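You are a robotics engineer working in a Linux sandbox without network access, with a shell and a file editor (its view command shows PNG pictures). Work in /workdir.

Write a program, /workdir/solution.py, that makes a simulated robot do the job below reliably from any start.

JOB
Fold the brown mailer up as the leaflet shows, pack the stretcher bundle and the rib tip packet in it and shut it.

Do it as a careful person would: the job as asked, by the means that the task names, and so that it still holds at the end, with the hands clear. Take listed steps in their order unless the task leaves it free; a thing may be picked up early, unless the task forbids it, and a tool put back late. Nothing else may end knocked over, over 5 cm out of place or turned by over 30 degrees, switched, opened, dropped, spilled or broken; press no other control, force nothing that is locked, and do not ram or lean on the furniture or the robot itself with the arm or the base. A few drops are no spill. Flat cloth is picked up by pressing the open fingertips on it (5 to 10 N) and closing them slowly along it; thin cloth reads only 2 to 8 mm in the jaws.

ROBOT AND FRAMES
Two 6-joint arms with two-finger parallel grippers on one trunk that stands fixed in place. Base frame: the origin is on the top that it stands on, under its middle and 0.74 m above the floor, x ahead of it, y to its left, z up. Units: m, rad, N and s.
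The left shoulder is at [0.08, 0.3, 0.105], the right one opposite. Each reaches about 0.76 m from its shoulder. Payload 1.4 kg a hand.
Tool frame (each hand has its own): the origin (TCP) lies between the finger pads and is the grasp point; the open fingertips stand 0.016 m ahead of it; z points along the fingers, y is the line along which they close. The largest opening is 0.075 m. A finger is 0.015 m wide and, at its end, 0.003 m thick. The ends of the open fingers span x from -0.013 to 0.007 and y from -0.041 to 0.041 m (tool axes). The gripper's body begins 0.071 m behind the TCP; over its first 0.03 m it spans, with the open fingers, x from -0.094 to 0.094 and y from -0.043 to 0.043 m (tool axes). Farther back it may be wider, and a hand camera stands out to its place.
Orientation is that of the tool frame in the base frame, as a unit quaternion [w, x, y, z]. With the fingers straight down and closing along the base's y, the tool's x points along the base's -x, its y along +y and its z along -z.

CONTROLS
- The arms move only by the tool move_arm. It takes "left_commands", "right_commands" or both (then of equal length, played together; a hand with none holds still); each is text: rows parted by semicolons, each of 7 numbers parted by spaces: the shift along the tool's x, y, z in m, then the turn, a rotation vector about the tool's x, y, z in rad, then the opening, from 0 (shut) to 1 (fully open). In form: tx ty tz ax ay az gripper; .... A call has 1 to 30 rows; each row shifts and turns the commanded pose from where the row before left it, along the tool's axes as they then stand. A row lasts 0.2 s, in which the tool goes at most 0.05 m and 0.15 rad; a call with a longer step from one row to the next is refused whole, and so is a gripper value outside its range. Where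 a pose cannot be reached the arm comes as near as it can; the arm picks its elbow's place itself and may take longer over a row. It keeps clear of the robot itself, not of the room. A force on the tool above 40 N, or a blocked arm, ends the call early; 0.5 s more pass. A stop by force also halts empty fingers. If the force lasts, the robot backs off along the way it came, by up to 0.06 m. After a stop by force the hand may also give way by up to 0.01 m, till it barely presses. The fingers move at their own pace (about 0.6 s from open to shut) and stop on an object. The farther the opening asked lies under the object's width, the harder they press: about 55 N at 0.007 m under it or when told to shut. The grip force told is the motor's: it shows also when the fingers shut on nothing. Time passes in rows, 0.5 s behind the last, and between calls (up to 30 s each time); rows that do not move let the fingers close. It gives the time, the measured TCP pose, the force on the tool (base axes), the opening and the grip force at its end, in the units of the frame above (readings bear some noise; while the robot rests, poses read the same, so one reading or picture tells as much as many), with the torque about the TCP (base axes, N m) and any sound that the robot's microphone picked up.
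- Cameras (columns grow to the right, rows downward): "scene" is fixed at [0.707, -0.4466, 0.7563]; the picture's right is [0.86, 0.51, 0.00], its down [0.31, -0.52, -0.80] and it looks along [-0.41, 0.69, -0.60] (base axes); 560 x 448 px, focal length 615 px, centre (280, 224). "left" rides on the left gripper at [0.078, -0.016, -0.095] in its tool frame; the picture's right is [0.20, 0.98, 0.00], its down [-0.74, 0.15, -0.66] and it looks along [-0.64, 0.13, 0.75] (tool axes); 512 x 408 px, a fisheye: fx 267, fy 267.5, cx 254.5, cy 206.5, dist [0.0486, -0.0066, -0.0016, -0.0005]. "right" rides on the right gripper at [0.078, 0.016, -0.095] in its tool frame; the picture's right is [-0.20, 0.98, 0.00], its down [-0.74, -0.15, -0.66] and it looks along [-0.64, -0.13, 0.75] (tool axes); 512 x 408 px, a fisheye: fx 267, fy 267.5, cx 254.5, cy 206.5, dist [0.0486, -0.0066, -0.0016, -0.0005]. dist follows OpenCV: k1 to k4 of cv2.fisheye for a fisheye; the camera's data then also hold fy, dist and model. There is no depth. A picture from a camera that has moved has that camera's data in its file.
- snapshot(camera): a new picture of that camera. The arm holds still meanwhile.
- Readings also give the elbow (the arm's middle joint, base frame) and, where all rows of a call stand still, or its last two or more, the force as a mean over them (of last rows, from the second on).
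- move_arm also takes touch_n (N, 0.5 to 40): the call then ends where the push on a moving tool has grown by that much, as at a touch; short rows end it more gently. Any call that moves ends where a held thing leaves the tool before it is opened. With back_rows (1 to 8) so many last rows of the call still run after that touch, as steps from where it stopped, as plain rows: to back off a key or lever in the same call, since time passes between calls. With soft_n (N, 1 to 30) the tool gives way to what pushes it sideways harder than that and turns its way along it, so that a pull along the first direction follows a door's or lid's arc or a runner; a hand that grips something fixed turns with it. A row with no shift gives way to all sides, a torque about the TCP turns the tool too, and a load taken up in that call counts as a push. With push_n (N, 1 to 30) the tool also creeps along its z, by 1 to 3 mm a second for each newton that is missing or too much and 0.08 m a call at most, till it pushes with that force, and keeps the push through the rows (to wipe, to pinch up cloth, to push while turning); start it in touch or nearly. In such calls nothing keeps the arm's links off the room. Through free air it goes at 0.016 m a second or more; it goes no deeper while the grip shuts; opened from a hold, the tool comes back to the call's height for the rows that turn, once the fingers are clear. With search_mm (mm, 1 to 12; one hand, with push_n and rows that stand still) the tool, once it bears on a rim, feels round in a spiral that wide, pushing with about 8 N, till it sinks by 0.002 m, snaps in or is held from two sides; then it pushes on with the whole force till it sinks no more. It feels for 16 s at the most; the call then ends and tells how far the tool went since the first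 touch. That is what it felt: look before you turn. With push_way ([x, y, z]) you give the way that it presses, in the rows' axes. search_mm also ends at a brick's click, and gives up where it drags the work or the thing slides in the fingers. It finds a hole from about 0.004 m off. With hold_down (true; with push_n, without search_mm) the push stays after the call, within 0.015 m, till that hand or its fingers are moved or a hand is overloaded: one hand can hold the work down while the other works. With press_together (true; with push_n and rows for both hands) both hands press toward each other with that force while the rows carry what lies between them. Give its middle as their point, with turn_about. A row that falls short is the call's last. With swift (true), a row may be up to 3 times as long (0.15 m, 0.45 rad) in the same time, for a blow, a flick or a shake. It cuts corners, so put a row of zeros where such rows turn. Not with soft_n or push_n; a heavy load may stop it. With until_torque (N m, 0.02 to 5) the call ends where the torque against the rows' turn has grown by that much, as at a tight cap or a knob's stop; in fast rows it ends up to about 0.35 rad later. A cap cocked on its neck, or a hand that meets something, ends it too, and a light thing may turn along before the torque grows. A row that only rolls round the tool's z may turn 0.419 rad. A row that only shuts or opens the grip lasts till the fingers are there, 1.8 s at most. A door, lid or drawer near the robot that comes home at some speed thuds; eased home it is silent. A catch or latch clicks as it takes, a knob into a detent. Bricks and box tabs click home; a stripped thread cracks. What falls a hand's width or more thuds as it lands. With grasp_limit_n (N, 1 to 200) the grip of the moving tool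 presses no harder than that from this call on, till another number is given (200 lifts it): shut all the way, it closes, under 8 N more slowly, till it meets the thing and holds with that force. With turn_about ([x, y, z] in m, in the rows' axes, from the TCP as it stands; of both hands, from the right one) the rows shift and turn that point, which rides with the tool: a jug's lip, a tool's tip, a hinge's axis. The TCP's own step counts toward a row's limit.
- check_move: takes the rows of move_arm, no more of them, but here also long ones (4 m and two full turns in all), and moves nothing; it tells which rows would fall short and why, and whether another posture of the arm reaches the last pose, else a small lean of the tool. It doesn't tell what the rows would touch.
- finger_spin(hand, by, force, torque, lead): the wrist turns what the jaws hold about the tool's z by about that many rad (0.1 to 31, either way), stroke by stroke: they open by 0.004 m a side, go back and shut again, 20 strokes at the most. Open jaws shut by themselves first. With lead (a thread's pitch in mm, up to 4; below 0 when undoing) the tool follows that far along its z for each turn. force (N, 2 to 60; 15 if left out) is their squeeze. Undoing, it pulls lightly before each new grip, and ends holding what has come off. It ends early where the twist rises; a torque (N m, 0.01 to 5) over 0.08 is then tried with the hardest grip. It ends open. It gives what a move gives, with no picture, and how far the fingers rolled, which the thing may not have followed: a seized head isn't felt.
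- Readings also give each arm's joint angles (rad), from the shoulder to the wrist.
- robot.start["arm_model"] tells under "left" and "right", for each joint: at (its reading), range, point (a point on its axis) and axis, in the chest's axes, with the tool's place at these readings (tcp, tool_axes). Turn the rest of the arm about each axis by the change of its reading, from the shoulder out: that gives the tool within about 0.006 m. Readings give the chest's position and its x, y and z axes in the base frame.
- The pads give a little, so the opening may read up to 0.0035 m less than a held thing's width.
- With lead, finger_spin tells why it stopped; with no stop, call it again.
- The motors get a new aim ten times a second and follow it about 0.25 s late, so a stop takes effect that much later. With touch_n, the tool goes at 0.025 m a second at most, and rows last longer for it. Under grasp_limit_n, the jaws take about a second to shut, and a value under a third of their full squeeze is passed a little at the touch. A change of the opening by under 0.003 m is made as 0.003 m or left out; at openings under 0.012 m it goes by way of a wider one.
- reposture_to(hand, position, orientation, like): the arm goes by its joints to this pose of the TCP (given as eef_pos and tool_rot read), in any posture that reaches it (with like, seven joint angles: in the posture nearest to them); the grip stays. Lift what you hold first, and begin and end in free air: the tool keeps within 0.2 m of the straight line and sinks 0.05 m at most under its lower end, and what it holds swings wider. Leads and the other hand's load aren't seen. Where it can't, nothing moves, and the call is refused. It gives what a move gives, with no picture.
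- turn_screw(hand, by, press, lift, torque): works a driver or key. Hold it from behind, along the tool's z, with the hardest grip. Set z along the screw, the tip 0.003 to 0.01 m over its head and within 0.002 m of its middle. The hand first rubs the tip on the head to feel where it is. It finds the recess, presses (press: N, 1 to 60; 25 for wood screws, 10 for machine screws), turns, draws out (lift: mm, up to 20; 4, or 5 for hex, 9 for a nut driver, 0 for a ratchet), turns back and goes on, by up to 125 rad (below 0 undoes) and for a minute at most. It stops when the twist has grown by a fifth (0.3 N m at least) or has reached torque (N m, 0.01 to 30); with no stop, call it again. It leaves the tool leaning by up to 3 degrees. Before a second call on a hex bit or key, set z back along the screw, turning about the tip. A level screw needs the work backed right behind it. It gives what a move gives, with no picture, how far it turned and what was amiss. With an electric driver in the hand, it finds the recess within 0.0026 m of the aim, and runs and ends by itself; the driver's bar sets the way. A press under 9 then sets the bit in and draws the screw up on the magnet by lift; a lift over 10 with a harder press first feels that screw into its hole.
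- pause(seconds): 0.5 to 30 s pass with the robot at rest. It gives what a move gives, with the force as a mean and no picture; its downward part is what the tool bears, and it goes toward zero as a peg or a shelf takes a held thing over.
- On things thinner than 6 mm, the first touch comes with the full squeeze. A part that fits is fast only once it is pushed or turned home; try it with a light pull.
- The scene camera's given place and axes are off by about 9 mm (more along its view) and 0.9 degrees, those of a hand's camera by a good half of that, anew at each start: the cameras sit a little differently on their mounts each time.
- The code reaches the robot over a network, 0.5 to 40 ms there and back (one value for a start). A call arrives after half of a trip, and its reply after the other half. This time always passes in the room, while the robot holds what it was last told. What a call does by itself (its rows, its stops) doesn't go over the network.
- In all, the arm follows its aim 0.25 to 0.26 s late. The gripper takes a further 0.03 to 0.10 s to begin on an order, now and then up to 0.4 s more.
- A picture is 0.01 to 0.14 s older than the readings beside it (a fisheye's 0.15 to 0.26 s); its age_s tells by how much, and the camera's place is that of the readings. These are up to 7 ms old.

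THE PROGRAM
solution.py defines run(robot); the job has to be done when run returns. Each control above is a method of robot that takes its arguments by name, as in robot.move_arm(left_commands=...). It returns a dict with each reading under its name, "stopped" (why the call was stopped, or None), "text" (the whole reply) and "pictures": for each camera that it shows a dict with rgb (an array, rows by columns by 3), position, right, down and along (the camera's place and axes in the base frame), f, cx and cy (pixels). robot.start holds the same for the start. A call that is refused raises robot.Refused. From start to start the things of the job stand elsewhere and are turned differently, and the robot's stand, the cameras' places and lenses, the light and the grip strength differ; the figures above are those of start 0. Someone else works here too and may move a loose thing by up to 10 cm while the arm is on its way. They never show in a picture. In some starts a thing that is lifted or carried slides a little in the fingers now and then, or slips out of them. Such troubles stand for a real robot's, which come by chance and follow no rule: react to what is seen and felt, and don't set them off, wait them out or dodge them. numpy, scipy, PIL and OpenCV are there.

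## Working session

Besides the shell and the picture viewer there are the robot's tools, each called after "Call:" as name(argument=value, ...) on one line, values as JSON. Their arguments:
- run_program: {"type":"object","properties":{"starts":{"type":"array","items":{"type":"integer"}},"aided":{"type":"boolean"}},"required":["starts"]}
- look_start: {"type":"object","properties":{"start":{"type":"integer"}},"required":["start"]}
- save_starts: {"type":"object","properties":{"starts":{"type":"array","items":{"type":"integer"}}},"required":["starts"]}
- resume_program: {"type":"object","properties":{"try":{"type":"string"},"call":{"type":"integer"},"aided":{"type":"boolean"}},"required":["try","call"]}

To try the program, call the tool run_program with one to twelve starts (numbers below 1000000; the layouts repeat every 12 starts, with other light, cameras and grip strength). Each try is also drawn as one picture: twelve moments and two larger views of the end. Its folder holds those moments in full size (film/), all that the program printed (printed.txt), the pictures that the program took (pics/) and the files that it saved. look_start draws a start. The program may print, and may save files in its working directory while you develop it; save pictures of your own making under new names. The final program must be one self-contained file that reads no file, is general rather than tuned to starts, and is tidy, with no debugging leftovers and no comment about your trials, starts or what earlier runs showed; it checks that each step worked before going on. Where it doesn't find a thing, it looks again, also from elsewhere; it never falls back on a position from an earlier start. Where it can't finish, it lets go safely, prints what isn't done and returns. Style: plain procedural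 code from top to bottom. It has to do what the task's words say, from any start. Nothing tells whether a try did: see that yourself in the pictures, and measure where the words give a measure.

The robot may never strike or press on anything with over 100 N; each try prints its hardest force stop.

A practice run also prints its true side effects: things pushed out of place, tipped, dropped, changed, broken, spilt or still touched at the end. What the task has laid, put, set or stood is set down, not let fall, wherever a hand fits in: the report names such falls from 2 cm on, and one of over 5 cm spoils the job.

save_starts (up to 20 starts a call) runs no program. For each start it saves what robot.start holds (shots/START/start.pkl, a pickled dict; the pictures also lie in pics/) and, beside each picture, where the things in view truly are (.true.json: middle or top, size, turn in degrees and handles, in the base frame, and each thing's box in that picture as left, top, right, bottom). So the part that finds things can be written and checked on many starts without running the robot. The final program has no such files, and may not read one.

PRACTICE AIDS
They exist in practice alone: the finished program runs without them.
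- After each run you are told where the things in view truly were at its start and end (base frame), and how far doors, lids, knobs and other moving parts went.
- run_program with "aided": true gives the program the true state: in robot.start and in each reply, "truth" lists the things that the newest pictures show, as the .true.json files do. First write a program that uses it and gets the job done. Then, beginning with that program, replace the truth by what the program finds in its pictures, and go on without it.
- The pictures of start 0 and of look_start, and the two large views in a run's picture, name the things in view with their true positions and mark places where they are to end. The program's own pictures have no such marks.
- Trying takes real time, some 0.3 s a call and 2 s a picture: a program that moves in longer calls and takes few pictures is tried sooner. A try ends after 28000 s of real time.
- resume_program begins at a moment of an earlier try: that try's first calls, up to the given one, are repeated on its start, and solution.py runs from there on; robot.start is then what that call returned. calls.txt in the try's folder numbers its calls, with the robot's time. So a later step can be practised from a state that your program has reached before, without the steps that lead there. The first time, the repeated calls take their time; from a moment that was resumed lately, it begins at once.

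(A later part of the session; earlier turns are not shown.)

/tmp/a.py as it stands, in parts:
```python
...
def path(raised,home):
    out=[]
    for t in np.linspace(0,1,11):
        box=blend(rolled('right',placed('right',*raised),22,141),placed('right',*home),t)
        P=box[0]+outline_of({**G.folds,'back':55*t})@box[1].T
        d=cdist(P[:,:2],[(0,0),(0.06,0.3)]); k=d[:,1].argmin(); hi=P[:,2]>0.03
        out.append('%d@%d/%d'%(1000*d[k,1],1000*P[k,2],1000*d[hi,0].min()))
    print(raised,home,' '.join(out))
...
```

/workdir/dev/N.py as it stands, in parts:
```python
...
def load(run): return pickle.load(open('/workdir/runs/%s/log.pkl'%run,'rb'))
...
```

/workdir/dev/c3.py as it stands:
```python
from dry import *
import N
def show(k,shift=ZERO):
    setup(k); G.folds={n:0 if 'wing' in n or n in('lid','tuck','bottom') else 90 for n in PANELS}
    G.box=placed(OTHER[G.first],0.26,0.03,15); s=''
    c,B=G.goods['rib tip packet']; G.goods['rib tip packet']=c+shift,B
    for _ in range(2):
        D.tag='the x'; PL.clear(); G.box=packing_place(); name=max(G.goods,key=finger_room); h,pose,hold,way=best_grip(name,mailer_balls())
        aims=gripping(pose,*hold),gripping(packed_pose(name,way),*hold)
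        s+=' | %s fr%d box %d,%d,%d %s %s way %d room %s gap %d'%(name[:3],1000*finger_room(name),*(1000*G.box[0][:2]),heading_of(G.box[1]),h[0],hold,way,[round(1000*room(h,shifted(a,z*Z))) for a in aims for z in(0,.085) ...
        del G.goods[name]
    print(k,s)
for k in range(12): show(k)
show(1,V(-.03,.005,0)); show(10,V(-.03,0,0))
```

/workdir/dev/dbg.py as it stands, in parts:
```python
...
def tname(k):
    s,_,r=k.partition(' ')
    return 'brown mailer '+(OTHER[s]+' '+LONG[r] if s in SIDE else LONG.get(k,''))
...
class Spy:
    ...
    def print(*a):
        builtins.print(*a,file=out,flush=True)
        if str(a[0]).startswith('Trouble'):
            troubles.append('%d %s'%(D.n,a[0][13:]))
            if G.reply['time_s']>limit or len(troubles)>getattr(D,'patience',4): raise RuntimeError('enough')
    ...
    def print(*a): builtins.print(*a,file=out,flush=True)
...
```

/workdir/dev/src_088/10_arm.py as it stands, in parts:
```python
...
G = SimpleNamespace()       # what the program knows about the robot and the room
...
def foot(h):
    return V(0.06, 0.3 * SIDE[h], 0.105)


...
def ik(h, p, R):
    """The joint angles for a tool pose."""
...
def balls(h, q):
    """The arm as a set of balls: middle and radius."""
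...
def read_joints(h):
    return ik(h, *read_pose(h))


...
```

View /workdir/pics/m.png

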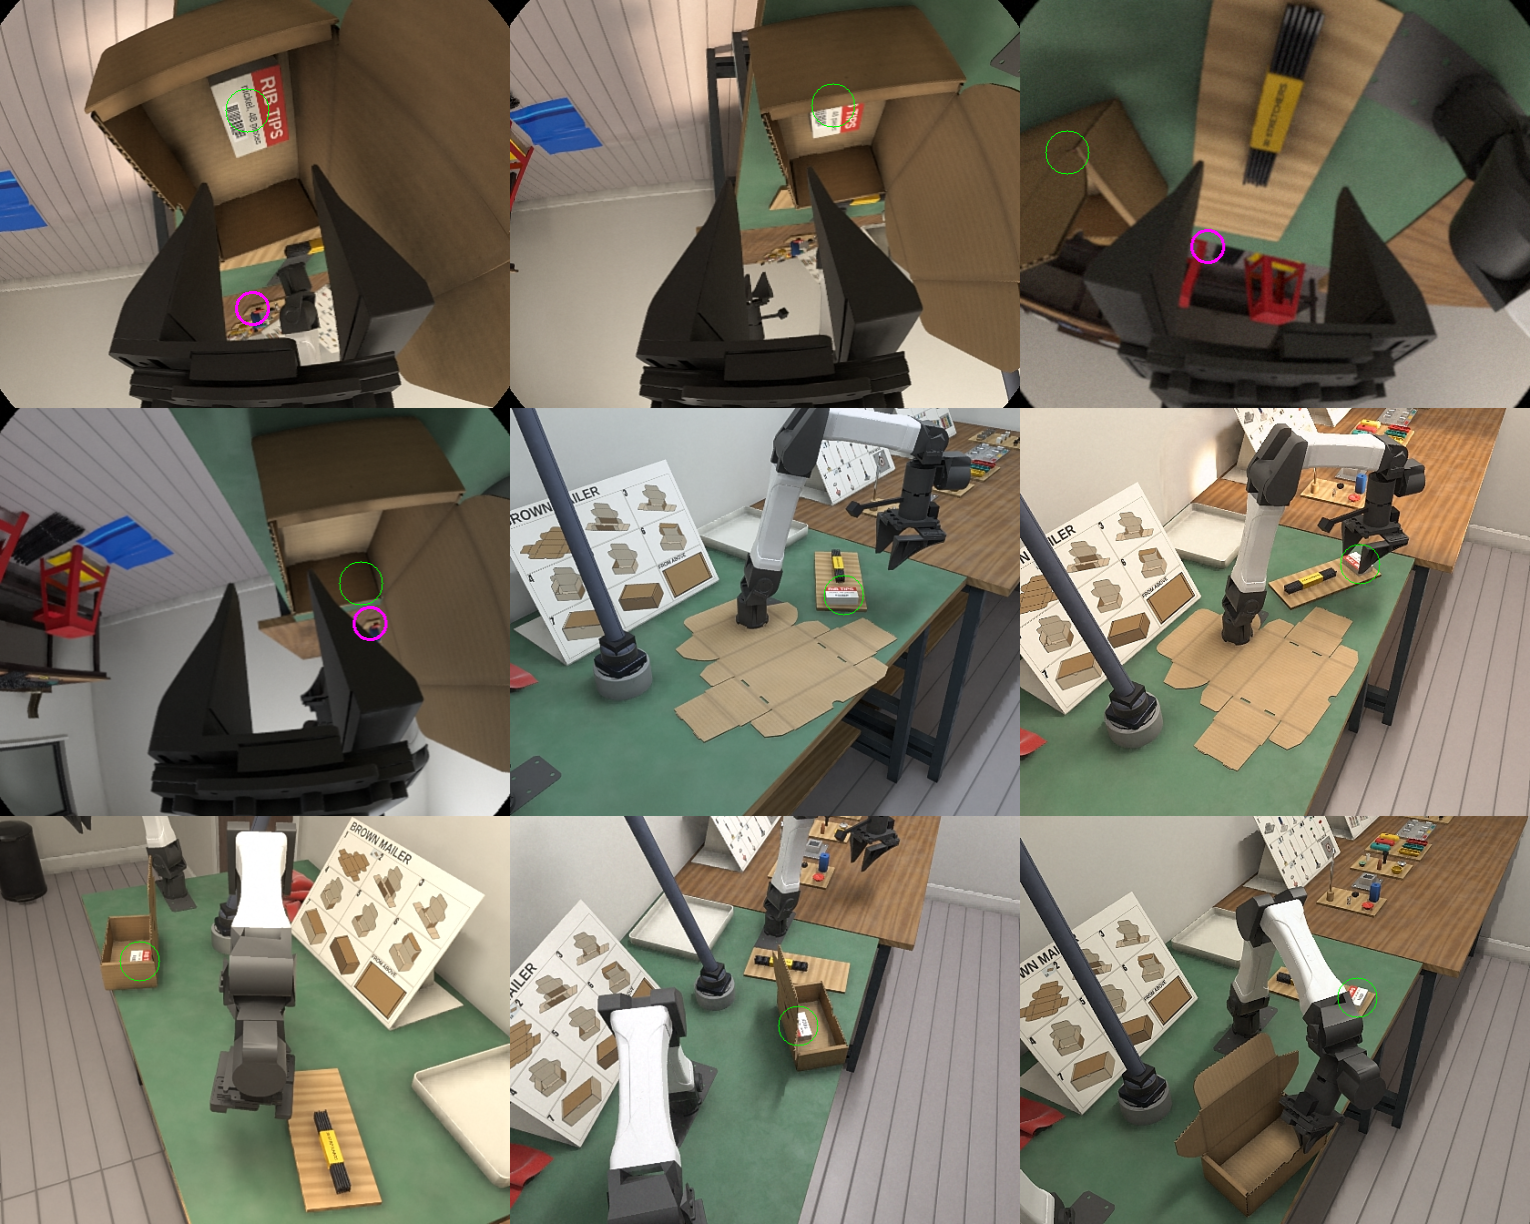

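```bash
cd /workdir/dev && cat > c14.py <<'E'
import sys; sys.path.insert(0,'/workdir/dev')
from N import *
np.set_printoptions(linewidth=200,suppress=True)
for run,n0,n1 in (('088_start61',349,356),('088_start61',366,372),('088_start85',286,294),('088_start85',305,312),('088_start73',300,316),('088_start169',340,352)):
    L=load(run); print(run)
    for e in L['log']:
        if n0<=e['n']<=n1:
            h='left'; p,R=e['command'][h]; q=ik(h,p,R); b=balls(h,q)[4:]
            G.reply=e['r']; qr=read_joints(h)
            print(e['n'],p.round(3),'q',q.round(2),'read',qr.round(2),'foot',(1000*(np.linalg.norm(b[:,:2]-foot(h)[:2],axis=1)-b[:,3])).round().astype(int),'pole',round(1000*(np.linalg.norm(b[:,:2],axis=1)-b[:,3]).min()),[str(v)[:90] for k,v in e['r'].items() if 'reach' in k and v])
E
python3 c14.py; python3 c3.py
```

```text
088_start61
349 [0.234 0.179 0.22 ] q [ 0.6  -0.41  1.78  1.38  1.35 -0.92] read [ 0.6  -0.4   1.77  1.38  1.37 -0.91] foot [100 190 129 151 172 144 135 146 176 194] pole 215 []
350 [0.055 0.159 0.096] q [ 1.57 -0.44  2.26  1.34  1.29 -1.26] read [ 1.56 -0.45  2.25  1.34  1.3  -1.25] foot [118 183 118 122 125 103 132 129 118 124] pole 53 []
352 [0.051 0.156 0.05 ] q [ 1.59 -0.45  2.45  1.11  1.29 -1.22] read [ 1.56 -0.44  2.34  1.25  1.29 -1.25] foot [110 179 114 120 126 103 128 126 121 128] pole 53 ["row 2 (row 2: the arm would meet the robot's body; short by 0.007 m and 0.017 rad)"]
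353 [0.051 0.156 0.05 ] q [ 1.59 -0.45  2.45  1.11  1.29 -1.22] read [ 1.57 -0.44  2.39  1.19  1.29 -1.24] foot [110 179 114 120 126 103 128 126 121 128] pole 53 ["row 1 (row 1: the arm would meet the robot's body; short by 0.015 m and 0.017 rad)"]
354 [0.024 0.164 0.016] q [ 1.98 -0.38  2.56  0.92  1.49 -0.9 ] read [ 1.58 -0.44  2.39  1.19  1.29 -1.24] foot [115 185 120 125 135 103 104 112 121 124] pole 53 ["row 1 (row 1: the arm would meet the robot's body; short by 0.02 m and 0.035 rad)"]
355 [0.024 0.164 0.016] q [ 1.98 -0.38  2.56  0.92  1.49 -0.9 ] read [ 1.58 -0.44  2.39  1.19  1.29 -1.24] foot [115 185 120 125 135 103 104 112 121 124] pole 53 ["row 1 (row 1: the arm would meet the robot's body; short by 0.028 m and 0.052 rad)"]
356 [0.053 0.157 0.064] q [ 1.57 -0.45  2.39  1.19  1.29 -1.24] read [ 1.58 -0.44  2.39  1.19  1.29 -1.24] foot [114 182 116 121 126 103 131 128 120 126] pole 53 []
088_start61
367 [0.051 0.154 0.049] q [ 1.6  -0.47  2.46  1.09  1.3  -1.19] read [ 1.57 -0.43  2.34  1.25  1.29 -1.26] foot [107 178 113 119 126 103 126 125 121 129] pole 53 ["row 2 (row 2: the arm would meet the robot's body; short by 0.006 m and 0.0 rad)"]
368 [0.051 0.154 0.049] q [ 1.6  -0.47  2.46  1.09  1.3  -1.19] read [ 1.58 -0.45  2.43  1.14  1.29 -1.23] foot [107 178 113 119 126 103 126 125 121 129] pole 53 ["row 1 (row 1: the arm would meet the robot's body; short by 0.007 m and 0.017 rad)"]
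369 [0.025 0.168 0.015] q [ 2.   -0.35  2.55  0.94  1.51 -0.88] read [ 1.58 -0.45  2.43  1.13  1.29 -1.23] foot [122 188 123 127 136 103 102 111 119 121] pole 53 ["row 1 (row 1: the arm would meet the robot's body; short by 0.012 m and 0.035 rad)"]
370 [0.025 0.168 0.015] q [ 2.   -0.35  2.55  0.94  1.51 -0.88] read [ 1.58 -0.45  2.43  1.14  1.29 -1.23] foot [122 188 123 127 136 103 102 111 119 121] pole 53 ["row 1 (row 1: the arm would meet the robot's body; short by 0.017 m and 0.087 rad)"]
371 [0.025 0.168 0.015] q [ 2.   -0.35  2.55  0.94  1.51 -0.88] read [ 1.58 -0.45  2.43  1.13  1.29 -1.23] foot [122 188 123 127 136 103 102 111 119 121] pole 53 ["row 1 (row 1: the arm would meet the robot's body; short by 0.022 m and 0.087 rad)"]
372 [0.025 0.168 0.015] q [ 2.   -0.35  2.55  0.94  1.51 -0.88] read [ 1.58 -0.45  2.43  1.14  1.29 -1.23] foot [122 188 123 127 136 103 102 111 119 121] pole 53 ["row 1 (row 1: the arm would meet the robot's body; short by 0.03 m and 0.035 rad)"]
088_start85
286 [0.246 0.518 0.133] q [-0.87  0.19  1.58  1.34  1.56 -0.03] read [-0.87  0.19  1.57  1.34  1.55 -0.03] foot [280 350 285 290 307 257 177 233 278 271] pole 468 []
288 [0.051 0.141 0.096] q [ 1.56 -0.48  2.28  1.32  1.76  1.65] read [ 1.56 -0.48  2.27  1.33  1.78  1.65] foot [107 176 111 117 111 110 177 158 124 141] pole 59 []
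290 [0.046 0.144 0.051] q [ 1.59 -0.48  2.46  1.14  1.76  1.65] read [ 1.57 -0.49  2.4   1.2   1.77  1.65] foot [104 173 108 113 108 106 174 155 121 138] pole 58 ["row 3 (row 3: the arm would meet the robot's body; short by 0.013 m and 0.017 rad)"]
291 [0.042 0.146 0.017] q [ 1.62 -0.45  2.58  0.99  1.76  1.67] read [ 1.61 -0.49  2.48  1.12  1.78  1.66] foot [103 172 106 112 105 105 175 155 119 137] pole 56 ["row 3 (row 3: the arm would meet the robot's body; short by 0.006 m and 0.0 rad)"]
292 [0.042 0.146 0.017] q [ 1.62 -0.45  2.58  0.99  1.76  1.67] read [ 1.61 -0.49  2.48  1.12  1.78  1.66] foot [103 172 106 112 105 105 175 155 119 137] pole 56 ["row 1 (row 1: the arm would meet the robot's body; short by 0.024 m and 0.017 rad)"]
293 [0.042 0.146 0.017] q [ 1.62 -0.45  2.58  0.99  1.76  1.67] read [ 1.6  -0.49  2.48  1.12  1.77  1.66] foot [103 172 106 112 105 105 175 155 119 137] pole 56 ["row 1 (row 1: the arm would meet the robot's body; short by 0.029 m and 0.017 rad)"]
294 [0.045 0.144 0.047] q [ 1.6  -0.49  2.48  1.12  1.77  1.66] read [ 1.6  -0.49  2.48  1.11  1.77  1.66] foot [102 171 106 112 107 106 174 154 121 138] pole 58 []
088_start85
305 [0.246 0.518 0.133] q [-0.87  0.19  1.58  1.34  1.56 -0.03] read [-0.86  0.19  1.58  1.33  1.56 -0.02] foot [280 350 285 290 307 257 177 233 278 271] pole 468 []
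306 [0.246 0.518 0.133] q [-0.87  0.19  1.58  1.34  1.56 -0.03] read [-0.87  0.19  1.58  1.33  1.56 -0.02] foot [280 350 285 290 307 257 177 233 278 271] pole 468 []
308 [0.246 0.518 0.133] q [-0.87  0.19  1.58  1.34  1.56 -0.03] read [-0.87  0.19  1.58  1.33  1.56 -0.02] foot [280 350 285 290 307 257 177 233 278 271] pole 468 []
309 [0.246 0.518 0.133] q [-0.87  0.19  1.58  1.34  1.56 -0.03] read [-0.87  0.19  1.58  1.33  1.56 -0.02] foot [280 350 285 290 307 257 177 233 278 271] pole 468 []
310 [0.246 0.518 0.133] q [-0.87  0.19  1.58  1.34  1.56 -0.03] read [-0.87  0.19  1.58  1.34  1.56 -0.02] foot [280 350 285 290 307 257 177 233 278 271] pole 468 []
312 [0.314 0.16  0.272] q [ 0.61 -0.31  1.62  1.18  1.52 -1.03] read [ 0.6  -0.3   1.61  1.19  1.52 -1.03] foot [118 216 163 194 219 200 199 204 239 270] pole 241 []
088_start73
301 [0.051 0.143 0.097] q [ 1.55 -0.49  2.28  1.32  1.76  1.59] read [ 1.54 -0.48  2.28  1.32  1.75  1.58] foot [107 176 111 116 112 108 171 153 123 139] pole 61 []
303 [0.05  0.14  0.053] q [ 1.56 -0.46  2.44  1.13  1.76  1.6 ] read [ 1.56 -0.45  2.43  1.13  1.75  1.6 ] foot [110 179 114 119 114 111 174 156 126 142] pole 57 []
304 [0.051 0.142 0.019] q [ 1.55 -0.42  2.56  0.97  1.76  1.59] read [ 1.56 -0.44  2.52  1.03  1.75  1.6 ] foot [108 177 112 118 113 109 172 155 124 140] pole 60 ["row 5 (row 5: the arm would meet the robot's body; short by 0.004 m and 0.0 rad)"]
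305 [0.051 0.142 0.032] q [ 1.55 -0.44  2.52  1.04  1.76  1.59] read [ 1.56 -0.44  2.52  1.03  1.75  1.6 ] foot [108 177 112 118 113 109 172 154 124 140] pole 60 []
306 [0.051 0.142 0.032] q [ 1.55 -0.44  2.52  1.04  1.76  1.59] read [ 1.55 -0.44  2.52  1.02  1.75  1.59] foot [108 177 112 118 113 109 172 154 124 140] pole 60 []
307 [0.051 0.142 0.032] q [ 1.55 -0.44  2.52  1.04  1.76  1.59] read [ 1.55 -0.44  2.52  0.96  1.74  1.59] foot [108 177 112 118 113 109 172 154 124 140] pole 60 []
308 [0.051 0.143 0.117] q [ 1.55 -0.48  2.2   1.4   1.76  1.59] read [ 1.56 -0.49  2.25  1.36  1.75  1.59] foot [107 176 111 117 112 108 171 154 123 139] pole 60 []
309 [0.051 0.143 0.117] q [ 1.55 -0.48  2.2   1.4   1.76  1.59] read [ 1.56 -0.49  2.25  1.36  1.75  1.59] foot [107 176 111 117 112 108 171 154 123 139] pole 60 []
311 [0.246 0.518 0.133] q [-0.87  0.2   1.57  1.35  1.55 -0.04] read [-0.87  0.19  1.61  1.31  1.56 -0.03] foot [283 352 287 292 309 259 178 234 279 272] pole 470 []
312 [0.246 0.518 0.133] q [-0.87  0.2   1.57  1.35  1.55 -0.04] read [-0.87  0.19  1.58  1.34  1.56 -0.03] foot [283 352 287 292 309 259 178 234 279 272] pole 470 []
315 [0.246 0.518 0.133] q [-0.87  0.2   1.57  1.35  1.55 -0.04] read [-0.87  0.19  1.58  1.34  1.56 -0.03] foot [283 352 287 292 309 259 178 234 279 272] pole 470 []
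316 [0.246 0.518 0.133] q [-0.87  0.2   1.57  1.35  1.55 -0.04] read [-0.87  0.19  1.58  1.34  1.56 -0.03] foot [283 352 287 292 309 259 178 234 279 272] pole 470 []
088_start169
340 [0.059 0.144 0.038] q [ 1.46 -0.43  2.49  1.09  1.2  -1.64] read [ 1.45 -0.42  2.5   1.08  1.2  -1.64] foot [113 179 114 118 114 108 166 152 124 138] pole 74 []
341 [0.059 0.146 0.123] q [ 1.46 -0.46  2.17  1.45  1.2  -1.64] read [ 1.46 -0.45  2.2   1.42  1.2  -1.64] foot [111 177 113 117 113 107 165 150 122 136] pole 74 []
342 [0.251 0.015 0.119] q [ 1.    0.08  1.77  0.91  1.56 -0.17] read [ 0.99  0.08  1.78  0.91  1.56 -0.19] foot [252 341 280 301 329 284 206 255 317 326] pole 183 []
344 [0.256 0.007 0.08 ] q [ 1.    0.14  1.85  0.78  1.57 -0.15] read [ 0.99  0.14  1.85  0.79  1.57 -0.17] foot [264 353 291 312 340 294 216 265 327 335] pole 187 []
345 [ 0.267 -0.014  0.021] q [ 1.01  0.3   1.91  0.57  1.57 -0.15] read [ 1.    0.28  1.9   0.55  1.57 -0.15] foot [288 377 315 336 364 318 239 289 351 359] pole 196 []
346 [ 0.267 -0.014  0.021] q [ 1.01  0.3   1.91  0.57  1.57 -0.15] read [ 1.    0.29  1.9   0.55  1.58 -0.15] foot [288 377 315 336 364 318 239 289 351 359] pole 196 []
347 [0.248 0.012 0.108] q [ 1.01  0.1   1.79  0.88  1.57 -0.14] read [ 1.01  0.11  1.81  0.86  1.58 -0.14] foot [256 345 283 303 332 285 207 257 318 327] pole 181 []
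348 [0.248 0.012 0.108] q [ 1.01  0.1   1.79  0.88  1.57 -0.14] read [ 1.01  0.11  1.81  0.86  1.58 -0.14] foot [256 345 283 303 332 285 207 257 318 327] pole 181 []
350 [0.246 0.518 0.134] q [-0.87  0.2   1.57  1.35  1.55 -0.04] read [-0.87  0.19  1.59  1.33  1.56 -0.04] foot [283 351 286 291 308 258 178 234 278 271] pole 470 []
352 [0.246 0.518 0.134] q [-0.87  0.2   1.57  1.35  1.55 -0.04] read [-0.87  0.19  1.59  1.33  1.56 -0.04] foot [283 351 286 291 308 258 178 234 278 271] pole 470 []
0  | rib fr4 box 270,0,-14 l (20, 0) way -1 room [129, 128, 138, 57] gap 255 | str fr4 box 270,0,-14 l (12, 0) way -1 room [60, 50, 180, 105] gap 262
1  | rib fr4 box 222,-30,24 r (20, 0) way 1 room [83, 83, 131, 56] gap 13 | str fr4 box 242,-30,19 l (20, 0) way -1 room [13, 13, 143, 143] gap 26
2  | rib fr4 box 270,0,-14 l (10, 0) way -1 room [19, 19, 105, 25] gap 238 | str fr4 box 270,0,-14 l (12, 0) way -1 room [98, 98, 180, 105] gap 287
3  | rib fr4 box 270,0,-14 l (20, 0) way -1 room [131, 50, 138, 57] gap 307 | str fr4 box 270,0,-14 l (12, 0) way -1 room [31, 31, 180, 105] gap 252
4  | rib fr4 box 270,0,-14 l (10, 0) way -1 room [2, 2, 105, 25] gap 245 | str fr4 box 270,0,-14 l (12, 0) way -1 room [110, 104, 180, 105] gap 284
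5  | rib fr4 box 245,0,-14 l (20, 0) way -1 room [54, 54, 150, 69] gap 191 | str fr4 box 245,0,-14 l (12, 0) way -1 room [116, 110, 155, 111] gap 298
6  | rib fr4 box 270,0,-14 l (10, 0) way -1 room [23, 23, 105, 25] gap 222 | str fr4 box 270,0,-14 l (12, 0) way -1 room [110, 108, 180, 105] gap 286
7  | rib fr4 box 270,0,-14 l (20, 0) way -1 room [90, 90, 138, 57] gap 210 | str fr4 box 270,0,-14 l (12, 0) way -1 room [67, 67, 180, 105] gap 233
8  | rib fr4 box 270,0,-14 l (20, 0) way -1 room [130, 130, 138, 57] gap 232 | str fr4 box 270,0,-14 l (12, 0) way -1 room [108, 58, 180, 105] gap 282
9  | rib fr4 box 270,0,-14 l (20, 0) way -1 room [133, 52, 138, 57] gap 291 | str fr4 box 270,0,-14 l (12, 0) way -1 room [-2, -2, 180, 105] gap 215
10  | rib fr4 box 280,-50,19 l (10, 0) way -1 room [67, 67, 142, 61] gap 25 | str fr4 box 280,-10,0 l (12, 0) way -1 room [16, 16, 186, 106] gap 19
11  | rib fr4 box 270,0,-14 l (10, 0) way -1 room [19, 19, 105, 25] gap 255 | str fr4 box 270,0,-14 l (12, 0) way -1 room [127, 102, 180, 105] gap 289
1  | str fr4 box 242,-90,34 l (20, 0) way -1 room [13, 13, 123, 123] gap 63 | rib fr4 box 242,-90,34 r (20, 0) way 1 room [59, 59, 106, 22] gap 20
10  | str fr4 box 280,-90,19 l (12, 0) way -1 room [16, 16, 148, 63] gap 50 | rib fr4 box 250,-20,24 l (10, 0) way -1 room [37, 37, 137, 89] gap 23
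```

```bash
cd /workdir; grep -l check_move dev/*.py | head; grep -h "check_move" -A3 runs/*/calls.txt 2>/dev/null | head -20 | cut -c1-300
```

```text
5 2.4 s check_move
6 3.4 s pause
--
3 2.9 s check_move
4 2.9 s check_move
5 2.9 s check_move
6 2.9 s check_move
7 2.9 s check_move
8 2.9 s check_move
9 2.9 s check_move
10 2.9 s check_move
11 3.0 s check_move
12 3.0 s check_move
13 3.0 s check_move
14 3.0 s check_move
15 3.0 s check_move
16 3.0 s check_move
17 3.0 s check_move
18 3.0 s check_move
19 3.0 s check_move
```

```bash
cd /workdir && awk '/== 9 /{f=1} f' runs/088_start70/log.txt | cut -c1-300 | head -70
```

```text
269 == 9 the second good done t=644 box 266,-36,0 th 29 |fw=90? bw=89? Lfe=90? Lbe=90? Low=90? Lwt=84? Liw=95? Rfe=90 Rbe=90 Row=90 Rwt=82 Riw=97 Rlw=-38
   place [  0. -10.   0.] -5 -20
   272 R 159/228 m0.05 moved 3 err [0 3 0] 0.8 Rlw+38 dq [-0.2  0.1  0.1 -0.1 -0.2  0.2]
273 before pinch box 266,-36,0 th 29 | | r tip [ 59 -45  38] err [ 3 -2  6] 1deg w37.4
   276 S 271/305 m0.09 moved 16 err [3 0 0] -0.3 Rlw+38
   280 S 344/377 m0.10 moved 1 err [3 0 0] -0.1 Rlw+38
   282 R 111/120 m0.15 moved 6 err [-3  2  0] 0.2 Rlw+38 dq [-0.2 -0.1 -0.3 -0.9 -0.3  0. ]
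283 before pinch box 311,39,9 th 12 pitch -9 roll -0 |fw=91 l=-12 Rlw=-66 | r tip [-57 -55 138] err [-2  7 21] 5deg w33.7
Trouble with the tuck flap: the right hand has no hold of the card.
284 FAILED box 329,78,23 th 16 pitch -24 roll -0 |fw=91? bw=89 l=-4 Lfe=90? Lbe=90? Low=90? Lwt=84? Liw=95? Rfe=90 Rbe=90 Row=90 Rwt=82 Riw=97 Rlw=-37 | l tip [ 56 528 115] err [0 2 0] 1deg w29.5 | r tip [-54 -59 125] err [0 3 8] 2deg w0.0
   290 S 168/205 m0.10 moved 91 err [ 1 -1  0] -0.7 Rlw+38
   place [  0. -10.   0.] -5 -20
   293 R 129/183 m0.05 moved 2 err [2 1 0] 0.6 Rlw+38 dq [-0.1  0.2  0.1 -0.   0.3  0. ]
294 before pinch box 323,70,0 th 9 | | r tip [ 56 -43  40] err [1 0 7] 1deg w37.1
   297 S 257/300 m0.10 moved 16 err [2 1 0] 0.2 Rlw+38
   301 S 337/370 m0.11 moved 0 err [3 1 0] 0.3 Rlw+38
   303 R 97/116 m0.15 moved 6 err [-2  3  0] 0.7 Rlw+38 dq [-0.3 -0.1 -0.3 -0.9 -0.3  0.1]
304 before pinch box 305,65,18 th 18 pitch -18 roll -0 |l=-4 Rlw=-49 | r tip [-57 -59 132] err [-3  2 15] 3deg w33.7
306 lid held box 270,66,0 th 6 |Rlw=4 | r tip [-50 -62 123] err [3 0 7] 2deg w2.0
   308 L 91/98 m0.04 moved 69 err [4 7 0] -1.7  dq [-0.1  0.   0.1  0.4  0.7 -1.1]
Trouble with the tuck flap: the mailer is not where it should be.
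308 FAILED box 270,66,0 th 6 |fw=91 bw=90 Lfe=90? Lbe=90 Low=90? Lwt=84 Liw=95 Rfe=90? Rbe=90? Row=90 Rwt=82 Riw=97 Rlw=4 | l tip [-100  -45  259] err [ 3  0 -2] 1deg w44.6 | r tip [ -46 -136  123] err [3 0 7] 1deg w2.0
   317 S 296/359 m0.08 moved 7 err [3 0 0] -0.2 
   place [  0. -10.   0.] -5 -20
   319 R 143/190 m0.02 moved 4 err [2 4 0] 0.9  dq [-0.2 -0.1 -0.   0.   0.1  0.5]
320 before pinch box 270,66,0 th 6 |Rlw=-9 | r tip [ 58 -42  40] err [3 1 8] 1deg w38.0
   323 S 268/315 m0.08 moved 11 err [3 0 0] -0.1 
   327 S 346/385 m0.08 moved 1 err [3 0 0] -0.1 
   329 R 148/217 m0.14 moved 15 err [-11  -4   0] 0.7  dq [-0.2 -0.1 -0.2 -1.2 -0.  -0.6]
330 before pinch box 273,-2,0 th 11 | | r tip [-52 -63 117] err [ 2 -1  1] 0deg w33.5
332 lid held box 260,-5,0 th 10 | | r tip [-51 -64 115] err [ 3 -2 -1] 1deg w2.2
   334 L 137/176 m0.01 moved 2 err [ 2 -3  0] -0.1  dq [-0.1 -0.1 -0.   0.4  0.5 -0. ]
336 tuck box 265,-7,0 th 8 |bw=91 l=3 lt=26 | l tip [-53  36 204] err [-10   1   7] 2deg w65.9
337 follow [0. 0. 0.] box 265,-7,0 th 8 |lt=58 | l tip [-43  34 188] err [-5 -1  7] 2deg w69.7
   tuck angle 71 r 49
338 follow [ 1.3 -0.8 -2.5] box 265,-7,0 th 8 |lt=100 | l tip [-42  33 165] err [ 2 -2  0] 1deg w69.7
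   tuck angle 98 r 47
339 follow [ 0.9 -0.3 -2.1] box 264,-7,0 th 8 |lt=110 | l tip [-46  33 160] err [ 3 -2  0] 1deg w69.8
   tuck angle 105 r 45
340 follow [ 0.2 -0.  -1.8] box 259,-5,0 th 11 |lt=120 | l tip [-47  38 149] err [ 3  3 -5] 1deg w70.0
   tuck angle 117 r 51
   346 S 367/427 m0.09 moved 3 err [3 0 0] -0.9 
346 == 10 the tuck flap done t=810 box 259,-5,0 th 11 |fw=91? bw=90? lt=60? Lfe=90? Lbe=90? Low=90 Lwt=84 Liw=95? Rfe=90? Rbe=90? Row=90 Rwt=82 Riw=97? Rlw=-9
   place [ 10. -10.   0.] -10 -28
   348 L 153/239 m0.04 moved 1 err [ 3 -1  0] -1.6  dq [-0.1 -0.   0.  -0.5  0.  -0.4]
349 before pinch box 259,-5,0 th 11 | | l tip [54 41 37] err [-1 -1  5] 0deg w38.0
   352 S 283/310 m0.10 moved 7 err [ 4 -1  0] -0.2 
   354 R 197/228 m0.06 moved 11 err [-4  7  0] -1.3  dq [-0.1 -0.  -0.1 -0.2 -0.1  0.1]
355 behind box 270,-9,0 th 10 pitch 1 roll -0 |fw=89 Riw=97 | r tip [ -94 -126  115] err [ 2 -2  1] 0deg w40.1
356 wing box 270,-9,0 th 10 |l=-2 Rlw=145 | r tip [-51 -70 116] err [-8  2  2] 2deg w49.9
357 flat box 269,-8,0 th 10 |Rlw=172 | r tip [-45 -51 119] err [ 2 -3  4] 2deg w8.1
   360 S 291/321 m0.07 moved 10 err [ 3 -1  0] -0.6 
360 == 11 the right wing done t=841 box 269,-8,0 th 10 |fw=88 bw=90 lt=60? Lfe=90 Lbe=90? Low=90 Lwt=84 Liw=95 Rfe=90 Rbe=90? Row=90 Rwt=83 Riw=96 Rlw=89?
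   place [ 10. -20.   0.] 0 -22
   365 R 193/252 m0.04 moved 6 err [0 4 0] -0.2  dq [-0.2 -0.2 -0.2  0.2  0.1  0.7]
366 before pinch box 269,-8,0 th 10 | | r tip [ 57 -42  38] err [1 1 5] 1deg w37.6
   369 S 281/324 m0.09 moved 7 err [3 0 0] -0.7 
   371 L 246/261 m0.13 moved 6 err [-4 -1  0] 0.7  dq [-0.1 -0.1 -0.1  0.2 -0.6  0.2]
372 behind box 284,-22,0 th -19 | | l tip [-95 125 112] err [ 1  1 -2] 0deg w40.3
373 wing box 286,-22,0 th -19 |Llw=144 | l tip [-51  66 114] err [-8 -6 -1] 3deg w50.0
374 flat box 285,-23,0 th -19 |Llw=172 | l tip [-44  51 115] err [3 3 1] 1deg w7.6
   377 S 325/345 m0.09 moved 8 err [3 1 0] -1.0 
377 == 12 the left wing done t=882 box 285,-23,0 th -19 |fw=90 bw=90 lt=60? Lfe=90 Lbe=90? Low=90 Lwt=84 Liw=95 Llw=89? Rfe=90 Rbe=90? Row=90 Rwt=83 Riw=96 Rlw=89
   place [0. 0. 0.] 0 0
   379 S 338/360 m0.09 moved 5 err [3 0 0] -0.2 
   383 S 412/437 m0.09 moved 0 err [3 0 0] -0.1 
   386 L 164/206 m0.01 moved 3 err [ 1 -2  0] 1.2 lt-3 dq [-0.  -0.1 -0.  -0.1  0.  -0.5]
387 arc box 272,-36,0 th 1 |l=6 lt=86 | l tip [-27  15 160] err [0 0 6] 1deg w55.8
388 follow [0. 0. 0.] box 272,-36,0 th 1 |l=11 lt=95 | l tip [-12  17 149] err [ 2  2 -2] 1deg w51.8
389 follow [-0.7  0.   0.5] box 272,-36,0 th 1 |l=17 | l tip [ -5  17 144] err [ 1  2 -1] 1deg w52.0
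```

```bash
cd /workdir && awk '/== 7 /{f=1} /== 9 /{f=0} f' runs/088_start70/log.txt | cut -c1-300; tail -22 runs/088_start70/log.txt | cut -c1-250; cd dev; python3 - <<'E'
import sys; sys.path.insert(0,'/workdir/dev')
from N import *
for run in ('088_start70','088_start82'):
  L=load(run); last=None
  for e in L['log']:
    t=e['truth'].get(tname('right wing')); 
    if t and (last is None or abs(t['now']-last)>3) and e['n']<300: print(run,e['n'],t['n'],t['now'],e['name'],np.round(e['r']['left_eef_pos'],3),np.round(e['r']['right_eef_pos'],3)); last=t['now']
E
```

```text
222 == 7 the right side wall done t=557 box 249,-13,0 th -16 |fw=89? bw=89? Lfe=90? Lbe=90 Low=90 Lwt=84 Liw=95 Rfe=90 Rbe=90 Row=90 Rwt=82 Riw=97 Rlw=-38
   place [  0. -40.   0.] 14 -50
   225 R 151/227 m0.01 moved 3 err [0 1 0] 0.6 Rlw+38 dq [-0.1  0.1  0.  -0.4  0.4  0.3]
226 before pinch box 249,-13,0 th -16 | | r tip [ 56 -43  37] err [1 0 5] 1deg w37.3
   229 S 235/277 m0.03 moved 7 err [3 0 0] -0.3 Rlw+38
   234 S 299/374 m0.05 moved 1 err [3 0 0] -0.1 Rlw+38
rib tip packet left (20, 0) -1 [ 1.1  0.3 -0.5]
238 down box 268,-34,0 th 29 | | l tip [101 171  10] err [1 2 8] 1deg w75.1
   243 L 144/178 m0.10 moved 3 err [ 2 -4  0] 0.4 Rlw+38 dq [-0.1 -0.3 -0.2  0.2 -0.1  0. ]
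245 laid box 268,-35,0 th 29 | | l tip [-19  19  16] err [3 3 9] 0deg w43.6
   251 S 300/374 m0.08 moved 3 err [3 1 0] 0.2 Rlw+38
reach [0.043 0.049 0.022] [-0.02   0.014  0.012]
251 == 8 the first good done t=614 box 267,-35,0 th 29 |fw=90? bw=89? Lfe=90? Lbe=90? Low=90? Lwt=84? Liw=95? Rfe=90 Rbe=90 Row=90 Rwt=82 Riw=97 Rlw=-38
   place [  0. -40.   0.] 14 -50
stretcher bundle left (12, 0) -1 [ 1.5  0.8 -0. ]
256 down box 267,-35,0 th 29 | | l tip [-31 225  12] err [-2 -1 10] 0deg w51.7
   261 L 50/70 m0.11 moved 4 err [ 1 -3  0] -0.5 Rlw+38 dq [-0.2 -0.3 -0.2  0.1  0.2  0.5]
263 laid box 266,-36,0 th 29 | | l tip [23 -2 11] err [ 0 -1  8] 1deg w21.6
   269 S 304/381 m0.09 moved 2 err [2 0 0] 0.0 Rlw+38
reach [0.034 0.078 0.021] [ 0.023 -0.006  0.012]
398 follow [-0.8  0.   1.3] box 259,-35,0 th 2 |l=68 | l tip [18 19 78] err [-7  3 -6] 2deg w48.4
   lid angle 65 r 57
399 follow [0.3 0.1 2.8] box 259,-35,0 th 2 |lt=104 | l tip [21 18 78] err [-6  3  0] 2deg w47.9
   lid angle 66 r 61
400 follow [ 1.  -0.6  2.7] box 259,-35,0 th 2 | | l tip [22 17 78] err [-6  2  4] 1deg w47.7
   lid angle 65 r 62
401 follow [ 1.8 -1.6  1.5] box 259,-36,0 th 2 | | l tip [22 16 79] err [-5  1  4] 1deg w47.7
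   lid angle 65 r 63
402 follow [ 2.4 -2.3  0.4] box 259,-36,0 th 2 | | l tip [22 16 78] err [-5  1  4] 1deg w47.7
   lid angle 66 r 63
Trouble with the lid: the lid did not come down.
step[0]; attempt(*step); save('%d %s'%(k,step[0]))
                   ~~~~~~~^^^^^^^
  File "solution.py", line 1967, in attempt
    print('Trouble with %s: %s.' % (what, trouble))
    ~~~~~^^^^^^^^^^^^^^^^^^^^^^^^^^^^^^^^^^^^^^^^^^
  File "solution.py", line 2039, in print
    if G.reply['time_s']>limit or len(troubles)>getattr(D,'patience',4): raise RuntimeError('enough')
                                                                         ^^^^^^^^^^^^^^^^^^^^^^^^^^^^
RuntimeError: enough

402 FAILED box 259,-36,0 th 2 |fw=88 bw=91 l=67 lt=104 Lfe=90 Lbe=90 Low=90 Lwt=84 Liw=95 Llw=89 Rfe=90? Rbe=90? Row=90? Rwt=83 Riw=96 Rlw=89 | l tip [22 16 78] err [-5  1  4] 1deg w47.7 | r tip [ -47 -478  115] err [3 0 0] 1deg w33.5
088_start70 1 1 0.0 reposture_to [0.246 0.52  0.128] [ 0.394 -0.295  0.124]
088_start70 109 109 -38.0 move_arm [0.252 0.503 0.128] [ 0.244 -0.508  0.135]
088_start70 283 283 -66.2 move_arm [0.235 0.516 0.134] [ 0.233 -0.088  0.147]
088_start70 284 284 -36.8 move_arm [0.235 0.516 0.134] [ 0.235 -0.091  0.135]
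088_start70 286 286 -45.4 move_arm [0.235 0.515 0.133] [ 0.236 -0.091  0.135]
088_start70 287 287 -38.3 move_arm [0.235 0.515 0.133] [ 0.241 -0.132  0.175]
088_start82 1 1 0.0 reposture_to [0.247 0.521 0.129] [ 0.394 -0.295  0.124]
088_start82 106 106 -19.4 move_arm [ 0.3   -0.062  0.04 ] [ 0.202 -0.534  0.135]
088_start82 292 292 -2.6 move_arm [0.236 0.516 0.132] [ 0.232 -0.101  0.131]
```

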